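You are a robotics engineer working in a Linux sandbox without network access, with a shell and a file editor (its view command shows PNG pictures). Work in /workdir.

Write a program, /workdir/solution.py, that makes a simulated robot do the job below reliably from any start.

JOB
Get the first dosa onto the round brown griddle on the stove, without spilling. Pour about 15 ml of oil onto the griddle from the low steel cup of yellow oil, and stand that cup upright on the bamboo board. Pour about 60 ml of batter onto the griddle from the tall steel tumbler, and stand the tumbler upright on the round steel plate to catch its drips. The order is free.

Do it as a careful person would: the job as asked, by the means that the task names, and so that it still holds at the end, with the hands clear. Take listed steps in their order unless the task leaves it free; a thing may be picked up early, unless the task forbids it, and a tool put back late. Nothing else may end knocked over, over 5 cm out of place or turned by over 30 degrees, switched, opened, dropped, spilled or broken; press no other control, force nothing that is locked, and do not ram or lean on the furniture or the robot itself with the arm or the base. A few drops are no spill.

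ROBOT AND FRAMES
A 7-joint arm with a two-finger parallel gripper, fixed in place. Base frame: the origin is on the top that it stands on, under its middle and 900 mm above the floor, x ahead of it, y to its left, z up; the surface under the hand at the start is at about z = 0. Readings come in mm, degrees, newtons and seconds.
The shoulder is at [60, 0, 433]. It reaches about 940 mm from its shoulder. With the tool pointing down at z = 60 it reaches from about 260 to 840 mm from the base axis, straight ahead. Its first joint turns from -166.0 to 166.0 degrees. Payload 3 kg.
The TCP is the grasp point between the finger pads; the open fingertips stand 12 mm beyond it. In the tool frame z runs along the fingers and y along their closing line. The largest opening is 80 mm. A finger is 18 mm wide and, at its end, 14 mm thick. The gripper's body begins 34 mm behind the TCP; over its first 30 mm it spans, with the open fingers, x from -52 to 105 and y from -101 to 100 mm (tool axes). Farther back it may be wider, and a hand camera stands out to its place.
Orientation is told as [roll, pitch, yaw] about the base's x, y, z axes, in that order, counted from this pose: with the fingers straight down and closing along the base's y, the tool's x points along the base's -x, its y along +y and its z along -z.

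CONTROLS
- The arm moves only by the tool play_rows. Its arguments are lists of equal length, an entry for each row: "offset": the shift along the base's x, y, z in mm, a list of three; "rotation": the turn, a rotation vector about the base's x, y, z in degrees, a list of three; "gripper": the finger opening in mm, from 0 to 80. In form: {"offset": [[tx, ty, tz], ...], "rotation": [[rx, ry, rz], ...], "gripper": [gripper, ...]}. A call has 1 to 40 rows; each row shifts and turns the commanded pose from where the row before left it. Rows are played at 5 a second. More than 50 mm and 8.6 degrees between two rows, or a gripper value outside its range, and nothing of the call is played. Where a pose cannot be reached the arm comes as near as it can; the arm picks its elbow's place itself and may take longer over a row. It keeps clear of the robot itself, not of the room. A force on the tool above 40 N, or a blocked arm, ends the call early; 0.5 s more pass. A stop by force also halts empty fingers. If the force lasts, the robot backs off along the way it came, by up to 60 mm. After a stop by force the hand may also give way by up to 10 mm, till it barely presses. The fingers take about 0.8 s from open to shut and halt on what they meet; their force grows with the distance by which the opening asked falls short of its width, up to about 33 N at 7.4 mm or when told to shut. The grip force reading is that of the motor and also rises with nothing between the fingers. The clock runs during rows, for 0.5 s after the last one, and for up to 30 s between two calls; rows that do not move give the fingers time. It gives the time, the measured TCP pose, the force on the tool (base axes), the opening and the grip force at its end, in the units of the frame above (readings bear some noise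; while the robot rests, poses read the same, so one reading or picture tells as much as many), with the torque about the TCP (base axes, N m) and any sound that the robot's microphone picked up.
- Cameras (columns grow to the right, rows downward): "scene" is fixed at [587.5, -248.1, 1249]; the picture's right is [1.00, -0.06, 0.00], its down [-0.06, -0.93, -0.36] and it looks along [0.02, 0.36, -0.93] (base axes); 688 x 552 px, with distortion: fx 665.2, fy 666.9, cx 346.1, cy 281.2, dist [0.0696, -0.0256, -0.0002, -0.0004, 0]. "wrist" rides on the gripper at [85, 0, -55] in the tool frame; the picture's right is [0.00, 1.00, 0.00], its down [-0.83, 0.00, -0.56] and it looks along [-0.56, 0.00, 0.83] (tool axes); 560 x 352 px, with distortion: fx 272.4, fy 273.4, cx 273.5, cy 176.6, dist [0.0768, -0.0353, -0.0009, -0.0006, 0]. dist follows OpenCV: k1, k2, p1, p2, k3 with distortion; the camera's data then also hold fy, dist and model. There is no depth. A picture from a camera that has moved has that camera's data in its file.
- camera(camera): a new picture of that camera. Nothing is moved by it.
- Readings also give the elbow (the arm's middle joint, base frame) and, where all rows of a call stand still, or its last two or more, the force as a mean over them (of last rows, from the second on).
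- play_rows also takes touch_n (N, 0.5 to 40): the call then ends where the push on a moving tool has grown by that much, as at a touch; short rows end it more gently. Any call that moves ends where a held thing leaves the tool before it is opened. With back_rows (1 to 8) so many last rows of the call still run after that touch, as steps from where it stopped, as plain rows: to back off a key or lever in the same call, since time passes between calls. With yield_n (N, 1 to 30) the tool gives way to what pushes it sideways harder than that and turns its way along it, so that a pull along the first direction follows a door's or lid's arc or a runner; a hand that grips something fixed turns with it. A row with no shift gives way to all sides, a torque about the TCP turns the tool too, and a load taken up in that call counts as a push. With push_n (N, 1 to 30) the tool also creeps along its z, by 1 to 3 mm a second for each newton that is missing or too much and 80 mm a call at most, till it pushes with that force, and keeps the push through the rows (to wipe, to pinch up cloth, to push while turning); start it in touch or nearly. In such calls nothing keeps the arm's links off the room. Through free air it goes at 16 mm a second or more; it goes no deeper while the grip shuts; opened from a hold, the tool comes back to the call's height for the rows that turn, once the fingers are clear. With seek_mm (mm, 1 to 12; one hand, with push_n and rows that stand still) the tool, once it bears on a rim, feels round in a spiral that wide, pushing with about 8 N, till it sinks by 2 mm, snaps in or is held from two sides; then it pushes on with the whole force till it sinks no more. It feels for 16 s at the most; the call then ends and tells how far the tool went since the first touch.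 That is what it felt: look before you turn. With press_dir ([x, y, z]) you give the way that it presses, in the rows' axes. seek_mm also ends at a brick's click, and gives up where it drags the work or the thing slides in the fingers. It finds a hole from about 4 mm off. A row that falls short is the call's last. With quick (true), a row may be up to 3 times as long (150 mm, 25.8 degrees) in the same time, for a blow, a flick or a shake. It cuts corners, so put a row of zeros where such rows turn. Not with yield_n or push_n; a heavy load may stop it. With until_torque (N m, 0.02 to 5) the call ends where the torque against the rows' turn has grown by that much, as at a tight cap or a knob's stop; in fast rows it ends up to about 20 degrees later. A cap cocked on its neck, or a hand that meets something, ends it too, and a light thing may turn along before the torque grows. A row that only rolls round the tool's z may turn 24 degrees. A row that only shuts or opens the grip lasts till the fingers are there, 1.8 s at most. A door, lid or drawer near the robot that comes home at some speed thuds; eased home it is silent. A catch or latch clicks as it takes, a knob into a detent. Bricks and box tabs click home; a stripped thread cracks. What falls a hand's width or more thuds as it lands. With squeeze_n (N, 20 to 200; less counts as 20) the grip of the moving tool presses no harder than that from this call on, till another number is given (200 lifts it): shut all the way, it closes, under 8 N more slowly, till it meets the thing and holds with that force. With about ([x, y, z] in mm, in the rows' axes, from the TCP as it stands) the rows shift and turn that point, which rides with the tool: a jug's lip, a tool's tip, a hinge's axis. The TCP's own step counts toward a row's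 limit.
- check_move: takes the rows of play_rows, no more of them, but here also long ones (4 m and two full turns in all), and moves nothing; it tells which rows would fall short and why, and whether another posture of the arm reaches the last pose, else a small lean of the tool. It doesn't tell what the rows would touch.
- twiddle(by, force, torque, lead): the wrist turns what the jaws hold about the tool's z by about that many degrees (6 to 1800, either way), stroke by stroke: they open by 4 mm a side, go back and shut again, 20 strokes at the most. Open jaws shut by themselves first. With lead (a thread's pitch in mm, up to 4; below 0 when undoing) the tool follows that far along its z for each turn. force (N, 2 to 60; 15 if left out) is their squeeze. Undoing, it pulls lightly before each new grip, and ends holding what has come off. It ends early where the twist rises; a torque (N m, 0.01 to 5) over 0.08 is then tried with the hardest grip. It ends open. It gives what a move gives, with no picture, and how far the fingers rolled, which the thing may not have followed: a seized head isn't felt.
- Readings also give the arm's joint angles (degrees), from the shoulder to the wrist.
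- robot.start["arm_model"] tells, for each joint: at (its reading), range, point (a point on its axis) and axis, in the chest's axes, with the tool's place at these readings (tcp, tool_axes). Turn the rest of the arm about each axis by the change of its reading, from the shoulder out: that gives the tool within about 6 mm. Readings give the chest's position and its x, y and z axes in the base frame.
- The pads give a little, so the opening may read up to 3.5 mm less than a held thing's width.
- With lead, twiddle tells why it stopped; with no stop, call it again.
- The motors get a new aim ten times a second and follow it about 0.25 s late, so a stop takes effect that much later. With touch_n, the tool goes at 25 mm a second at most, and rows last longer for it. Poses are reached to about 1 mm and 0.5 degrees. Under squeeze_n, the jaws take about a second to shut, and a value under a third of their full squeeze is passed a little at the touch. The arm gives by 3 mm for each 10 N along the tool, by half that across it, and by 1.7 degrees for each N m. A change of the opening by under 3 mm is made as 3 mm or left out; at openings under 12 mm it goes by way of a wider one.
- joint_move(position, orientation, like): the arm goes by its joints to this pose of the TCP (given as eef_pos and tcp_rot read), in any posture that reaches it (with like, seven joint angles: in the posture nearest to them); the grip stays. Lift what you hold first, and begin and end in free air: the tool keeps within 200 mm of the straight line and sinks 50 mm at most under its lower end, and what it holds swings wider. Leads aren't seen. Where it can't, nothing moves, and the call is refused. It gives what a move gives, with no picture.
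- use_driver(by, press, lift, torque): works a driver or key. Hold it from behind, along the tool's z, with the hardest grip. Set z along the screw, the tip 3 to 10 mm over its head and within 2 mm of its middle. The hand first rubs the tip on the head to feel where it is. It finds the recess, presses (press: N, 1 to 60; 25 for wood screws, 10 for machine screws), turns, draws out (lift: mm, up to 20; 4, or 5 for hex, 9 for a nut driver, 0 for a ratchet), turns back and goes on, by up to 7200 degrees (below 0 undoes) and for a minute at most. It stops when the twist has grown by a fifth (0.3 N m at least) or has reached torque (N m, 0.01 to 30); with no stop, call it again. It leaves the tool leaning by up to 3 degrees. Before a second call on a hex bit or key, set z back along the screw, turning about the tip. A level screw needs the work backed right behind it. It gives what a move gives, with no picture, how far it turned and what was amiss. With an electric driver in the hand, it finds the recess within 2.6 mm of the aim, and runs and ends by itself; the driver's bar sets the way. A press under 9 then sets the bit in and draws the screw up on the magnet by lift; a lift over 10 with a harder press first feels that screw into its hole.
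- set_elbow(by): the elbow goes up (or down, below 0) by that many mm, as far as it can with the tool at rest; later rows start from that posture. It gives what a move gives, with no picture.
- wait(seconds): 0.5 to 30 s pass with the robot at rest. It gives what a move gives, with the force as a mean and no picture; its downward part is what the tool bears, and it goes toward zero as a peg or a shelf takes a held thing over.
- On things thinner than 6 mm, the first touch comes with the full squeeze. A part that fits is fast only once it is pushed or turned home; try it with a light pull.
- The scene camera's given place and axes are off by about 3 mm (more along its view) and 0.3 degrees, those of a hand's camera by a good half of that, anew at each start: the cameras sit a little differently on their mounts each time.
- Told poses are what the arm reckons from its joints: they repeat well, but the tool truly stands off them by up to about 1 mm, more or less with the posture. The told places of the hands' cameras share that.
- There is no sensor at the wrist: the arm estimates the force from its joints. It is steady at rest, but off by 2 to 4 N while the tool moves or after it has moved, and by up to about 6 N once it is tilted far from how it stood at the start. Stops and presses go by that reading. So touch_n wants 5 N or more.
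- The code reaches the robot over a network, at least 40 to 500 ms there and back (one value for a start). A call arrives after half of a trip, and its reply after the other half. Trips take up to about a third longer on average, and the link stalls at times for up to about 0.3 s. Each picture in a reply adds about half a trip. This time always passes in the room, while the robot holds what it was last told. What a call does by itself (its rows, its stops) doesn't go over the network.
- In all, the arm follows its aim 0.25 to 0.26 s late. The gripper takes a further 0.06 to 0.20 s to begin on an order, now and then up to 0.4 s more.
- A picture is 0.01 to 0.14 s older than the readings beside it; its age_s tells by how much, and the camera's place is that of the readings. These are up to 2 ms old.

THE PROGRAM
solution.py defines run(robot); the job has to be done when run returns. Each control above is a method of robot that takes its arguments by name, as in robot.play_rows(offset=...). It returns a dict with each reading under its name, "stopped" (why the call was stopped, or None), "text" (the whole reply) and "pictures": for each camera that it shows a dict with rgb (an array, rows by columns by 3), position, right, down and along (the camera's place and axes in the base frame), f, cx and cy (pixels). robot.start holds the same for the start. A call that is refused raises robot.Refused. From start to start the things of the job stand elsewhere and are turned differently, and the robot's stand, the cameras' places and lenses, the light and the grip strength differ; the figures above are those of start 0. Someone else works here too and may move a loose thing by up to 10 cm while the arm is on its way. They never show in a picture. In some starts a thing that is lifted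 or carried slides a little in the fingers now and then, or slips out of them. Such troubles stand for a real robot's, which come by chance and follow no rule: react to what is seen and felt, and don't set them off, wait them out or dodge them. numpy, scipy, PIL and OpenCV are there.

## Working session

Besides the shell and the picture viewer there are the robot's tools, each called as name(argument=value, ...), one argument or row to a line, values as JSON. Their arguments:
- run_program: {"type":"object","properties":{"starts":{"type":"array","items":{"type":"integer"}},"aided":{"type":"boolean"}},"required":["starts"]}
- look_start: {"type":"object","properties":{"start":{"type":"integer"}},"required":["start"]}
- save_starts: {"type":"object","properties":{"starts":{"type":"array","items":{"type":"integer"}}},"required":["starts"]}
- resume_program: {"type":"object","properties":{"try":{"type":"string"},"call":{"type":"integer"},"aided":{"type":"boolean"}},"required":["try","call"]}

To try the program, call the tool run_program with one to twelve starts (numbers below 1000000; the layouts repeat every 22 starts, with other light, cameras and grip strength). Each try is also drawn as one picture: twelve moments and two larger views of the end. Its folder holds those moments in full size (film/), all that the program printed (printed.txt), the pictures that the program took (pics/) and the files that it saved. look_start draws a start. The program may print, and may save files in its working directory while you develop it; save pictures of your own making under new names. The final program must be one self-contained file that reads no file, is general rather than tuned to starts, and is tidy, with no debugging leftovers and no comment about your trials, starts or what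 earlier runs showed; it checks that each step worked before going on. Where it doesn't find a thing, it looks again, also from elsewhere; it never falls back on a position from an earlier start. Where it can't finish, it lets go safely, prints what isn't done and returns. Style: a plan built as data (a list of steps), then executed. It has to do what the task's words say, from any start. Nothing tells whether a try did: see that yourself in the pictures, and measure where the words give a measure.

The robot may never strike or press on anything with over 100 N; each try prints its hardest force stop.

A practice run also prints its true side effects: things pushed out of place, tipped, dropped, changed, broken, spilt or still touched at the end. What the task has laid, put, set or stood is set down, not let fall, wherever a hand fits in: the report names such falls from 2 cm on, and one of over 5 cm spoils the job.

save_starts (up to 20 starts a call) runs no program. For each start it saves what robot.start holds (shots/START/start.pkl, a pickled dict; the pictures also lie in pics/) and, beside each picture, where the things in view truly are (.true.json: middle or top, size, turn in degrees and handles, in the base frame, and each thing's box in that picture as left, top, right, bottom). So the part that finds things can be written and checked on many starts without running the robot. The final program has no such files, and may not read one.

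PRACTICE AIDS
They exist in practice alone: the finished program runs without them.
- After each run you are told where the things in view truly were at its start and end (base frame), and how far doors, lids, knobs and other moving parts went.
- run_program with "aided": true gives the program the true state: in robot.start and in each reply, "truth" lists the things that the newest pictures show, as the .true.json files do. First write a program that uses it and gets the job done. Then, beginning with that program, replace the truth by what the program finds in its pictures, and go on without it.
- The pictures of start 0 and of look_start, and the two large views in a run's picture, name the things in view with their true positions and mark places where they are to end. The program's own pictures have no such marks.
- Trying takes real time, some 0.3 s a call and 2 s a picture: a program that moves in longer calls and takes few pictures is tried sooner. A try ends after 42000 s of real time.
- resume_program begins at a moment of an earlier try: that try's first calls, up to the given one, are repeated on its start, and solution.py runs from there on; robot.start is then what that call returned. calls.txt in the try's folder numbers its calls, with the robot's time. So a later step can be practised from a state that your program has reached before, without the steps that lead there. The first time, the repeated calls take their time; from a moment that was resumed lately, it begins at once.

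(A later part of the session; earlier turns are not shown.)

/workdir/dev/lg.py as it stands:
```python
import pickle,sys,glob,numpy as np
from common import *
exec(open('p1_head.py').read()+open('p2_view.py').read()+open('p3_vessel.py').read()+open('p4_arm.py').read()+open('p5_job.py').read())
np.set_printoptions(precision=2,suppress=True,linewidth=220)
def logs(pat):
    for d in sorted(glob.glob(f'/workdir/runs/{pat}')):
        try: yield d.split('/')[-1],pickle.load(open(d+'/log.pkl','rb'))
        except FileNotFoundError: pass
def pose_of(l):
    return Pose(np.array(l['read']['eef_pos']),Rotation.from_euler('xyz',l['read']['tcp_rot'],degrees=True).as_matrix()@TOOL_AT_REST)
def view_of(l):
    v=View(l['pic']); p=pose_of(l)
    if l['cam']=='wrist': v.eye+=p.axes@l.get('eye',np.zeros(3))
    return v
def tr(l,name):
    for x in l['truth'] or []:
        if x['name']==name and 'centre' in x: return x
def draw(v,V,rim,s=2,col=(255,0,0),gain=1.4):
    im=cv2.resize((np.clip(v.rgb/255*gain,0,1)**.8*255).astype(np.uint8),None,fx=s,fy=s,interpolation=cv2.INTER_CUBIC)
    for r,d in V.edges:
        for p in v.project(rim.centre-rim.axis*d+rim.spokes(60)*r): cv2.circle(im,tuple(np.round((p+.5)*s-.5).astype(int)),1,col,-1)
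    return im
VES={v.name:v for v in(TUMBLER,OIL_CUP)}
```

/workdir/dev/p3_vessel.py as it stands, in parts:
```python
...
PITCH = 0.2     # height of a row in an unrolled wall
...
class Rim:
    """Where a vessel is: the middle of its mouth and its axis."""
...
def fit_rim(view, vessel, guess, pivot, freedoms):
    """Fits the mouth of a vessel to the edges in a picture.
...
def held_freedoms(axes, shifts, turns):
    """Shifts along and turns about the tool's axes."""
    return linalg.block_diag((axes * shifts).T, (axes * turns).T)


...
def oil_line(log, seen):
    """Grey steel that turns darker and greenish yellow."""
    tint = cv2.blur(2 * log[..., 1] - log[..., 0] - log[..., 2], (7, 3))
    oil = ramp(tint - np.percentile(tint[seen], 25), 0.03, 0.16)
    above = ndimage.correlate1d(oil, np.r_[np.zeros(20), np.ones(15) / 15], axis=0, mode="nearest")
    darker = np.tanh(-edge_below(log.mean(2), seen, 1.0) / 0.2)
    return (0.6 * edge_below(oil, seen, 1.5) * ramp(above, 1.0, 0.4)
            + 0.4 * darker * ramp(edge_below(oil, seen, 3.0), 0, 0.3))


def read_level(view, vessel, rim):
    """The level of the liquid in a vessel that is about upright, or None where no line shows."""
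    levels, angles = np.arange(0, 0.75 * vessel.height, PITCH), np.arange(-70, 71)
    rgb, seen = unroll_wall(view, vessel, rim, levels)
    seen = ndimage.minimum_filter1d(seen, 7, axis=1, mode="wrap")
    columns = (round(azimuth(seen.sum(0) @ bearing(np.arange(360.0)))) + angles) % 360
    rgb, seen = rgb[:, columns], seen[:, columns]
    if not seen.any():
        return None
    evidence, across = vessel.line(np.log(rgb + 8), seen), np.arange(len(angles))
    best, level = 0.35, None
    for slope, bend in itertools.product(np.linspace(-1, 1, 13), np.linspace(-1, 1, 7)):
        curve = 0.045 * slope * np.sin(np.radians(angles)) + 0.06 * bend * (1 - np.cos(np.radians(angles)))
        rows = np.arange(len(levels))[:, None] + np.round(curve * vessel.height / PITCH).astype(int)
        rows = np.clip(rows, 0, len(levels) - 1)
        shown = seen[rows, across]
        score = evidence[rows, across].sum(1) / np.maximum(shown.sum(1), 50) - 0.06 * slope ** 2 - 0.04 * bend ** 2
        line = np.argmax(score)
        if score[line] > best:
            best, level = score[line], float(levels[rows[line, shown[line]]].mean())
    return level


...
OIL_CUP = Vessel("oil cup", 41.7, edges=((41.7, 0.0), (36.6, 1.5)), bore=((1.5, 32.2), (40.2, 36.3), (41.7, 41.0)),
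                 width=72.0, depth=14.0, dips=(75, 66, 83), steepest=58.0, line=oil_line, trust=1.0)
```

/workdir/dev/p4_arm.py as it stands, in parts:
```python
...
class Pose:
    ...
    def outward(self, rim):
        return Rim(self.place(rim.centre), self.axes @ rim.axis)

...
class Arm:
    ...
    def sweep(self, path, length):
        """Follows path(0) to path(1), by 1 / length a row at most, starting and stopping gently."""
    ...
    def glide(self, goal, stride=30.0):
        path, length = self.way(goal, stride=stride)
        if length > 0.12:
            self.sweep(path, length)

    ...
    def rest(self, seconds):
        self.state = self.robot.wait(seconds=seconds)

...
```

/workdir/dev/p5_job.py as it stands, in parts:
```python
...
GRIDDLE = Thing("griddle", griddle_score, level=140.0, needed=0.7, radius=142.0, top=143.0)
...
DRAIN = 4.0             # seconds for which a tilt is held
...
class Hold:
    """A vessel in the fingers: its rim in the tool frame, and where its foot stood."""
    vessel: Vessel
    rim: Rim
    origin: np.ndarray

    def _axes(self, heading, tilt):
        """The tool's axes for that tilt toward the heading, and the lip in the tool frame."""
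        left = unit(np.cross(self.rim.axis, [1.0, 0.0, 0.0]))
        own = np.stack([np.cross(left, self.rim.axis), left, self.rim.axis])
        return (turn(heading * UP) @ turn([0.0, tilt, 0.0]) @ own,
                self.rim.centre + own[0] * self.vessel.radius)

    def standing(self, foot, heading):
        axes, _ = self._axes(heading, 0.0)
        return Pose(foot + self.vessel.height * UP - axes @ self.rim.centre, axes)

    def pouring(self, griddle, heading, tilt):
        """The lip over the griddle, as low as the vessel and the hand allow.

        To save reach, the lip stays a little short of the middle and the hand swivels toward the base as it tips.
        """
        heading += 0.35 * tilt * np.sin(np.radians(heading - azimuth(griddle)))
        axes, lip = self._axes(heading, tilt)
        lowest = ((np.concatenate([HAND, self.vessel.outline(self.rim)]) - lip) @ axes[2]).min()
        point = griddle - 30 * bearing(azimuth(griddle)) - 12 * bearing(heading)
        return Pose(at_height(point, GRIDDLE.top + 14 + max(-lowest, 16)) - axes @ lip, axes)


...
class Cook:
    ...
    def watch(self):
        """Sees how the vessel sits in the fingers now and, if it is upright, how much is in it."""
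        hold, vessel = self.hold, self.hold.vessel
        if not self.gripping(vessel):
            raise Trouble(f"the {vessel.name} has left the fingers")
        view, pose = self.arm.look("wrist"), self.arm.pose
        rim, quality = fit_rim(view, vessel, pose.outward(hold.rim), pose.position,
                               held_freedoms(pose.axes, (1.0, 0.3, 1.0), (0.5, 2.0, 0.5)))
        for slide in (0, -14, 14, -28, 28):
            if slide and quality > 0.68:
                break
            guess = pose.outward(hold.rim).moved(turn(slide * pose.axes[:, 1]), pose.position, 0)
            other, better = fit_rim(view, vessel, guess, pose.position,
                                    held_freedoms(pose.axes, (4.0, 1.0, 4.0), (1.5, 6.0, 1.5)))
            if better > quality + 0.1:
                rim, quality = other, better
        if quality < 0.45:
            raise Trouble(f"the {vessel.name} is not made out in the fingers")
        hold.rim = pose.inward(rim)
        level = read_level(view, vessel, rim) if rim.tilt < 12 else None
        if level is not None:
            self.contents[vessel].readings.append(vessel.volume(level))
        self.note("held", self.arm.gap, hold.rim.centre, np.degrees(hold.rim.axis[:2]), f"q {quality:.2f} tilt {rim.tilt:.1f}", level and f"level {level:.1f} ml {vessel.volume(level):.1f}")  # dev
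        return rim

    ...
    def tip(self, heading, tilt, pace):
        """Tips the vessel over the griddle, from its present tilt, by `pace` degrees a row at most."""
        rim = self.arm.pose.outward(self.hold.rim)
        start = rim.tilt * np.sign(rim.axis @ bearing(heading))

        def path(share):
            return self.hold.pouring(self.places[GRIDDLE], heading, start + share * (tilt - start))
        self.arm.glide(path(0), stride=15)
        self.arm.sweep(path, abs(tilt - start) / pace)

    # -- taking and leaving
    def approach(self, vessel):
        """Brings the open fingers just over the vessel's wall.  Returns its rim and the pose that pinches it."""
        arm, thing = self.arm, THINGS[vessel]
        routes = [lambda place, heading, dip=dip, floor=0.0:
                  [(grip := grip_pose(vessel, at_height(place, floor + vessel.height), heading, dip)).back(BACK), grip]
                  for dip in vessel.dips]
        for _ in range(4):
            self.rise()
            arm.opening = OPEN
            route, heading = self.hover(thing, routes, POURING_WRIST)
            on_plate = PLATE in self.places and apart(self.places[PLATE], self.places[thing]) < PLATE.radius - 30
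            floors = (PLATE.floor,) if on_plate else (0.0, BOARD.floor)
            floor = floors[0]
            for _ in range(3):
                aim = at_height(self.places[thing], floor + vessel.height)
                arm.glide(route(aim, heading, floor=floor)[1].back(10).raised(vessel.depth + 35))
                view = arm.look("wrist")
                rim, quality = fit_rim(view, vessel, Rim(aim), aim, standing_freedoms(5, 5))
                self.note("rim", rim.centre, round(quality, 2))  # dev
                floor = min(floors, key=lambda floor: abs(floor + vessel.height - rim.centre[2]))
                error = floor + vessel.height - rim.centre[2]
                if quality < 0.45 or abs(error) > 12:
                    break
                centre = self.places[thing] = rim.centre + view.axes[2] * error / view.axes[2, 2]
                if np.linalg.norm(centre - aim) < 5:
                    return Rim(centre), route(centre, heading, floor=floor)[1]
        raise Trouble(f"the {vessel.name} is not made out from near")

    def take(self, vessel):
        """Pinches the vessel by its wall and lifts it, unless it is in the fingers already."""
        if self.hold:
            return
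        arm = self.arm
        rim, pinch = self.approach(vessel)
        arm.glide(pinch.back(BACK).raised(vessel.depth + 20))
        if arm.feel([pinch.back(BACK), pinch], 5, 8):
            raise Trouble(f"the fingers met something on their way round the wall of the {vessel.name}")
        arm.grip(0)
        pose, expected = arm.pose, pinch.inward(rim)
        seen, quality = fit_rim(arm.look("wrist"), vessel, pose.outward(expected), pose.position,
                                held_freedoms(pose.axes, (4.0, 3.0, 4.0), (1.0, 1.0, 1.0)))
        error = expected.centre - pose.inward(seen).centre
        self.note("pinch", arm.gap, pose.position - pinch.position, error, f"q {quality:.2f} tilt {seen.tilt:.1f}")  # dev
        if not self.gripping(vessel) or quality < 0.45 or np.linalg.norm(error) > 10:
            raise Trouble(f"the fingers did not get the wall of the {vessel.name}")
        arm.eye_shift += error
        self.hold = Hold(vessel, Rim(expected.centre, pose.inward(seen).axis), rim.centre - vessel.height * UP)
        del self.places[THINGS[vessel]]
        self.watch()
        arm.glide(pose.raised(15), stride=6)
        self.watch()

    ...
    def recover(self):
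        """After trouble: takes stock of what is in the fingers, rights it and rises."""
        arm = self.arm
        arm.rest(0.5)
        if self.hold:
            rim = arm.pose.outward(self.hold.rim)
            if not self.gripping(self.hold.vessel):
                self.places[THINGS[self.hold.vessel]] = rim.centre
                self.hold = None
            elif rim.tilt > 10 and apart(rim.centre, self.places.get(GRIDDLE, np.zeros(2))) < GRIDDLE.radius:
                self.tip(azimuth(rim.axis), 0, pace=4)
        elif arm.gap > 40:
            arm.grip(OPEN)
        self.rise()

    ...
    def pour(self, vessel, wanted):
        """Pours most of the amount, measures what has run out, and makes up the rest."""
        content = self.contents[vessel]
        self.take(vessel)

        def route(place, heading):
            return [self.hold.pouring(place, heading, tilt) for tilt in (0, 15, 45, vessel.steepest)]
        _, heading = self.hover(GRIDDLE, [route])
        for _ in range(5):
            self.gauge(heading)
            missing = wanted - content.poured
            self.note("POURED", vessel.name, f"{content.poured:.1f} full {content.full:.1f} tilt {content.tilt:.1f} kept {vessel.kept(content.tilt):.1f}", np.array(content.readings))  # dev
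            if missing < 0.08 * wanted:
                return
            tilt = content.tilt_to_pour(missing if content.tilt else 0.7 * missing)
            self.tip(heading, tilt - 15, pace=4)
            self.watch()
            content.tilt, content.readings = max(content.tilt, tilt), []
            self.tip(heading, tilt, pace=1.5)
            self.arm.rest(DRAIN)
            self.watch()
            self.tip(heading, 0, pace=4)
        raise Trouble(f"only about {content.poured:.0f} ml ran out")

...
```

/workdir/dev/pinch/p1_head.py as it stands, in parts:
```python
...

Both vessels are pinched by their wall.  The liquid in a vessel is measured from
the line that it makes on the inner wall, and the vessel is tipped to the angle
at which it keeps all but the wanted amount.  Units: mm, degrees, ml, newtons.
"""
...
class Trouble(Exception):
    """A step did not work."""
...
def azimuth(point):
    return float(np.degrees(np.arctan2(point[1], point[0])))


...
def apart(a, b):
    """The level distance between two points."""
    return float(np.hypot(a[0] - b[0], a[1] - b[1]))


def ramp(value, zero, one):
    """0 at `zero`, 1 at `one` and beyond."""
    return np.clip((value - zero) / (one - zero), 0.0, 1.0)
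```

View /workdir/viz/w2.png

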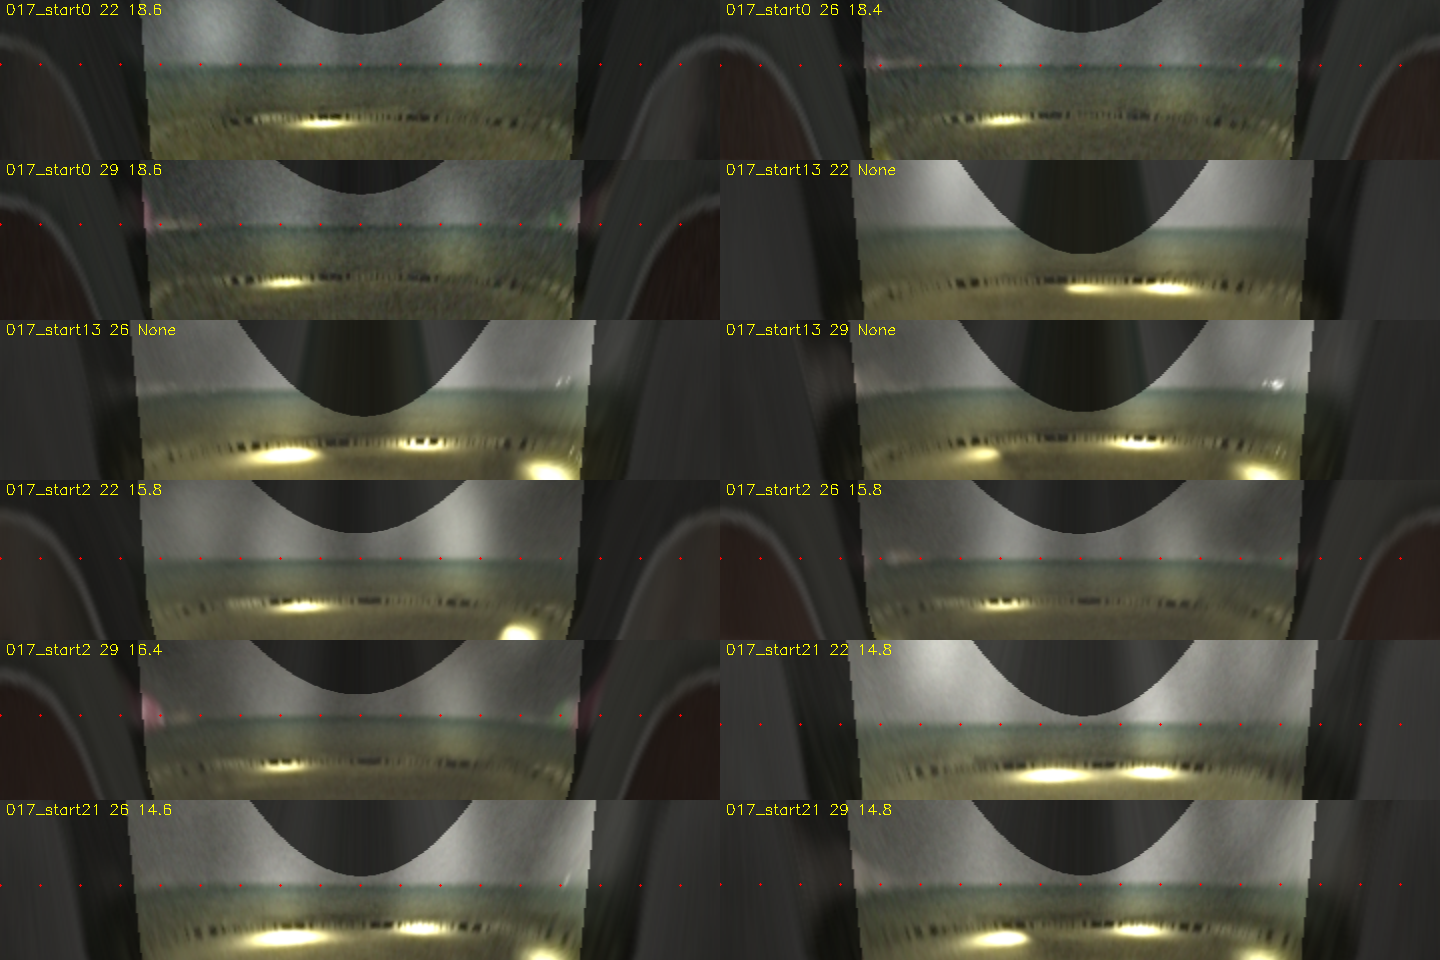

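```bash
cd /workdir/dev; cat > w3.py <<'E'
from lg import *
import re
src=open('p3_vessel.py').read()
def variant(ang,pct):
    g=dict(globals())
    s=src.replace('np.arange(-70, 71)',f'np.arange(-{ang}, {ang+1})').replace('tint[seen], 25',f'tint[seen], {pct}')
    exec(s,g); return g
VAR=[variant(70,25),variant(90,12),variant(85,8)]
for run,L in logs(sys.argv[1]):
    rows=[]
    for i,l in enumerate(L):
        if l['cam']=='wrist' and l['hold'] and sys.argv[2] in l['hold'][0] and 'watch' in l['by']:
            v=view_of(l); p=pose_of(l); V=VES[l['hold'][0]]
            rim=p.outward(Rim(*l['hold'][1:]))
            if rim.tilt>14: continue
            rim,q=fit_rim(v,V,rim,p.position,held_freedoms(p.axes,(1.0,0.3,1.0),(0.5,2.0,0.5)))
            if rim.tilt>12 or q<.5: continue
            rows.append([i]+[g['read_level'](v,g['OIL_CUP' if V is OIL_CUP else 'TUMBLER'],rim) or np.nan for g in VAR])
    if rows: print(run); print(np.round(np.array(rows).T,1))
E
python w3.py '01[457]*' oil
```

```text
014_start1
[[24.  25.  26.  28.  31.  32.  34.  37.  40. ]
 [19.2 19.2 19.2 19.  16.8 16.8 16.8 12.2 12.2]
 [19.1 19.2 19.2 18.9 16.7 16.8 16.8 12.1 12.1]
 [19.4 19.2 19.2 18.9 16.7 16.8 16.8  nan 12.1]]
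014_start21
[[24.  25.  26.  28.  31.  32.  34.  37.  43. ]
 [13.4 13.6 13.8 13.6 12.6 12.2 12.6  8.8  9. ]
 [13.4 13.5 13.8 13.6 12.6 12.1 12.3  8.8  9. ]
 [13.4 13.5 13.8 13.6 12.6 12.1 12.3  nan  9. ]]
014_start8
[[25.  26.  27.  29.  32.  33.  35.  38.  41. ]
 [17.4 17.  17.4 17.4 16.4 16.4 16.4 12.  11.8]
 [17.1 16.7 17.4 17.1 16.1 16.3 16.6 11.7 11.8]
 [17.1 16.9 17.4 17.4 16.1 16.3  nan 11.7 12. ]]
015_start13
[[27.  28.  29.  31.  34.  35.  38.  39.  40.  42.  44.  46.  48. ]
 [18.4 18.4 18.4 18.2 18.  16.4 12.  12.4 12.2 12.2 12.  12.  12. ]
 [18.4 18.3 18.3 18.2 17.9 16.3 11.9 12.1 12.2 12.2 12.  12.  12. ]
 [18.4 18.4 18.6 18.1 18.2 16.6 12.2 12.1 12.2 12.2 12.  12.  12. ]]
015_start3
[[27.  28.  29.  31.  34.  35.  38.  39.  40.  42.  44. ]
 [15.6 15.8 15.6 15.6 13.2 13.  11.2 11.2 11.2 11.4 11. ]
 [15.6 15.8 15.8  nan 13.1 13.2  nan 11.4 11.2 11.5  nan]
 [15.8 15.8 15.8  nan  nan 13.2  nan 11.4 11.2 11.5  nan]]
015_start5
[[27.  28.  29.  31.  34.  35.  38.  39.  40.  42.  44. ]
 [16.  16.  15.8 15.8 12.8 13.  11.4 11.6 11.2 11.4 11.4]
 [15.7 15.7 15.8 15.8 13.  13.  11.4 11.6 11.2 11.3  nan]
 [15.7 15.7 16.  15.8 13.  13.  11.3 11.6 11.2 11.3  nan]]
017_start0
[[22.  23.  24.  26.  29.  30.  32.  34. ]
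 [18.6 18.8 18.6 18.4 18.6 18.4 18.4 19. ]
 [18.6 18.8 18.8 18.5 18.6 18.4 18.4 19. ]
 [18.6 18.8 18.8 18.5 18.6 18.6 18.4 19. ]]
017_start13
[[22.  23.  24.  26.  29.  30.  32.  34. ]
 [ nan  nan  nan  nan  nan  nan  nan  nan]
 [18.2 18.  18.  17.7 17.9 17.8 18.  17.7]
 [18.2 18.  18.  17.8 18.  17.8 18.  17.8]]
017_start2
[[22.  23.  24.  26.  29.  30.  32.  34. ]
 [15.8 16.  16.  15.8 16.4 15.8 15.6 16. ]
 [15.8 16.  16.  15.7 16.3 15.7 15.6 16. ]
 [15.8 16.  16.  15.8 16.3 15.8 15.6 16. ]]
017_start21
[[22.  23.  24.  26.  29.  30.  32.  34.  36. ]
 [14.8 14.8 14.8 14.6 14.8 14.8 14.8 14.8 14.8]
 [14.9 14.8 14.9 14.6 14.8 14.8 14.9 14.8 14.8]
 [14.9 14.8 14.9 14.6 14.8 14.8 14.9 14.8 14.8]]
```

```bash
cd /workdir/dev; python - <<'E'
import re
def sub(path,old,new,count=1):
    s=open(path).read(); assert old in s,(path,old); open(path,'w').write(s.replace(old,new) if count==0 else s.replace(old,new,count))
sub('p1_head.py','''Both vessels are pinched by their wall.  The liquid in a vessel is measured from
the line that it makes on the inner wall, and the vessel is tipped to the angle
at which it keeps all but the wanted amount.  Units: mm, degrees, ml, newtons.''','''A vessel is gripped from outside, under its flared rim.  The liquid in it is measured
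from the line that it makes on the inner wall, and the vessel is tipped to the angle
at which it keeps all but the wanted amount.  Units: mm, degrees, ml, newtons.''')
sub('p3_vessel.py','''    oil = ramp(tint - np.percentile(tint[seen], 25), 0.03, 0.16)
''','''    high = slice(-round(9 / PITCH), None)
    dry = np.median(tint[high][seen[high]]) if seen[high].any() else np.inf
    oil = ramp(tint - dry, 0.03, 0.16)
''')
sub('p3_vessel.py','np.arange(-70, 71)','np.arange(-85, 86)')
p='p5_job.py'
sub(p,'''"""Brings the open fingers just over the vessel's wall.  Returns its rim and the pose that pinches it."""''','''"""Brings the open fingers just over the vessel.  Returns its rim and the pose that grips it."""''')
sub(p,'''"""Pinches the vessel by its wall and lifts it, unless it is in the fingers already."""''','''"""Slides the fingers round the vessel, grips and lifts it, unless it is in the fingers already."""''')
s=open(p).read()
s=s.replace('rim, pinch = self','rim, grip = self').replace('pinch.back','grip.back').replace('BACK), pinch]','BACK), grip]').replace('pinch.inward','grip.inward').replace('pinch.position','grip.position')
s=s.replace('round the wall of the {vessel.name}','round the {vessel.name}').replace('did not get the wall of the','did not get hold of the')
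open(p,'w').write(s)
sub(p,'''    origin: np.ndarray

''','''    origin: np.ndarray
    heading: float = None   # the way in which it is being tipped

''')
sub(p,'''        self.arm.glide(path(0), stride=15)
        self.arm.sweep(path, abs(tilt - start) / pace)
''','''        self.hold.heading = heading
        self.arm.glide(path(0), stride=15)
        self.arm.sweep(path, abs(tilt - start) / pace)
        self.hold.heading = heading if tilt else None
''')
sub(p,'''            elif rim.tilt > 10 and apart(rim.centre, self.places.get(GRIDDLE, np.zeros(2))) < GRIDDLE.radius:
                self.tip(azimuth(rim.axis), 0, pace=4)''','''            elif self.hold.heading is not None:
                self.tip(self.hold.heading, 0, pace=4)''')
sub(p,'if quality < 0.45:\n            raise Trouble(f"the {vessel.name} is not made out in','if quality < 0.5:\n            raise Trouble(f"the {vessel.name} is not made out in')
sub(p,'''            content.tilt, content.readings = max(content.tilt, tilt), []
            self.tip(heading, tilt, pace=1.5)
            self.arm.rest(DRAIN)
            self.watch()
''','''            before, content.tilt, content.readings = content.tilt, max(content.tilt, tilt), []
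            self.tip(heading, tilt, pace=1.5)
            self.arm.rest(DRAIN)
            seen = self.watch().tilt
            content.tilt = max(before, float(np.clip(tilt, seen - 1.5, seen + 1.5)))
''')
E
grep -n pinch p?_*.py; cat > w3.py <<'E'
from lg import *
for run,L in logs(sys.argv[1]):
    rows=[]
    for i,l in enumerate(L):
        if l['cam']=='wrist' and l['hold'] and sys.argv[2] in l['hold'][0] and 'watch' in l['by']:
            v=view_of(l); p=pose_of(l); V=VES[l['hold'][0]]
            rim=p.outward(Rim(*l['hold'][1:]))
            if rim.tilt>14: continue
            rim,q=fit_rim(v,V,rim,p.position,held_freedoms(p.axes,(1.0,0.3,1.0),(0.5,2.0,0.5)))
            if rim.tilt>12 or q<.5: continue
            rows.append(read_level(v,V,rim) or np.nan)
    if rows: print(run,np.round(rows,1))
E
python w3.py '01[457]*' oil;  python w3.py '01[57]*' tumb; cat sm.py
```

```text
p5_job.py:279:        self.note("pinch", arm.gap, pose.position - grip.position, error, f"q {quality:.2f} tilt {seen.tilt:.1f}")  # dev
014_start1 [19.1 19.2 19.  18.9 16.5 16.6 16.8 12.1 12.2]
014_start21 [13.4 13.5 13.8 13.6 12.4 12.1 12.3  8.8  9. ]
014_start8 [17.1 16.7 17.4 17.2 16.1 16.1 16.4 11.7 11.8]
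015_start13 [18.4 18.4 18.4 18.2 18.  16.4 11.9 12.1 12.2 12.2 12.  12.  12. ]
015_start3 [15.6 15.8 15.6 15.6 13.2 13.  11.2 11.2 11.  11.3  nan]
015_start5 [15.7 15.7 15.8 15.8 12.8 12.8 11.4 11.6 11.2 11.3  nan]
017_start0 [18.6 18.8 18.8 18.4 18.6 18.4 18.4 19. ]
017_start13 [18.2 18.  18.  17.8 18.  17.8 18.  17.8]
017_start2 [15.8 16.  16.  15.7 16.3 15.8 15.6 16. ]
017_start21 [14.9 14.8 14.9 14.6 14.8 14.8 14.9 14.8 14.8]
015_start13 [41.8 41.4 41.6 40.8 26.4 26.8 17.8 19.1 18.1 17.1 17.2]
015_start2 [38.  36.8]
015_start3 [52.5  nan 45.6 46.8 32.6 31.8 26.8 26.6 26.2 26.  26.6]
015_start5 [47.6 43.4 43.  43.4 28.4 26.8 22.4 22.2 22.  20.5 21.4]
017_start0 [42.9 43.3 43.4 41.2 42.8 42.8 43.4 42.8]
017_start13 [40.8 40.6 40.8 39.6 39.6 38.8 38.4 39.2]
017_start2 [36.  36.  35.8 35.2 35.4 35.2 37.  36.8]
017_start21 [45.8 45.6 45.2 44.8 44.6 44.2 45.6 44.6]
import re,sys,glob
for d in sorted(glob.glob('/workdir/runs/'+sys.argv[1])):
    out=d.split('/')[-1]+': '; last=None
    for l in open(d+'/notes.txt'):
        w=l.split('] ',1)[-1].strip()
        if w.startswith('pinch'): out+='\n  GRIP '+' '.join(w.split()[1:2])+' '+re.search(r'q \S+',w).group(0)+' :'; last=None
        elif w.startswith('held'):
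            m=re.search(r'held (\S+) \[(.*?)\] \[(.*?)\] q (\S+) tilt (\S+)',w); c=list(map(float,m[2].split())); a=float(m[3].split()[0]); t=re.search(r'TRUE (\d+)',w); z=re.search(r'level (\S+)',w)
            if last is None or abs(a-last[0])>1.2 or max(abs(x-y) for x,y in zip(c,last[1]))>1.2: out+=f' <{m[1]} {c[0]:.0f},{c[2]:.0f} a{a:.1f}>'; last=(a,c)
            out+=f' {float(m[5]):.0f}'+(f'/{t[1]}' if t and abs(int(t[1])-float(m[5]))>1.2 else '')+(f'q{m[4]}' if float(m[4])<.65 else '')+(f'L{z[1]}' if z else '')
        elif l.startswith('>>'): out+='\n  '+l.strip()[:150]+'\n   '
        elif w.startswith('POURED'): out+=' {'+re.search(r'(\S+) full',w)[1]+'}'
        elif w.startswith('stood'): out+=' '+' '.join(w.split())
        elif w.startswith('down'): out+=' dn'+re.search(r'\[(.*?)\]',w)[1].split()[2]
    print(out)
```

```bash
cd /workdir/dev; ./mk.sh p1_head.py p2_view.py p3_vessel.py p4_arm.py p5_job.py d_log.py d4.py; python -c "import ast;ast.parse(open('../solution.py').read())"
```

```text
(no output)
```

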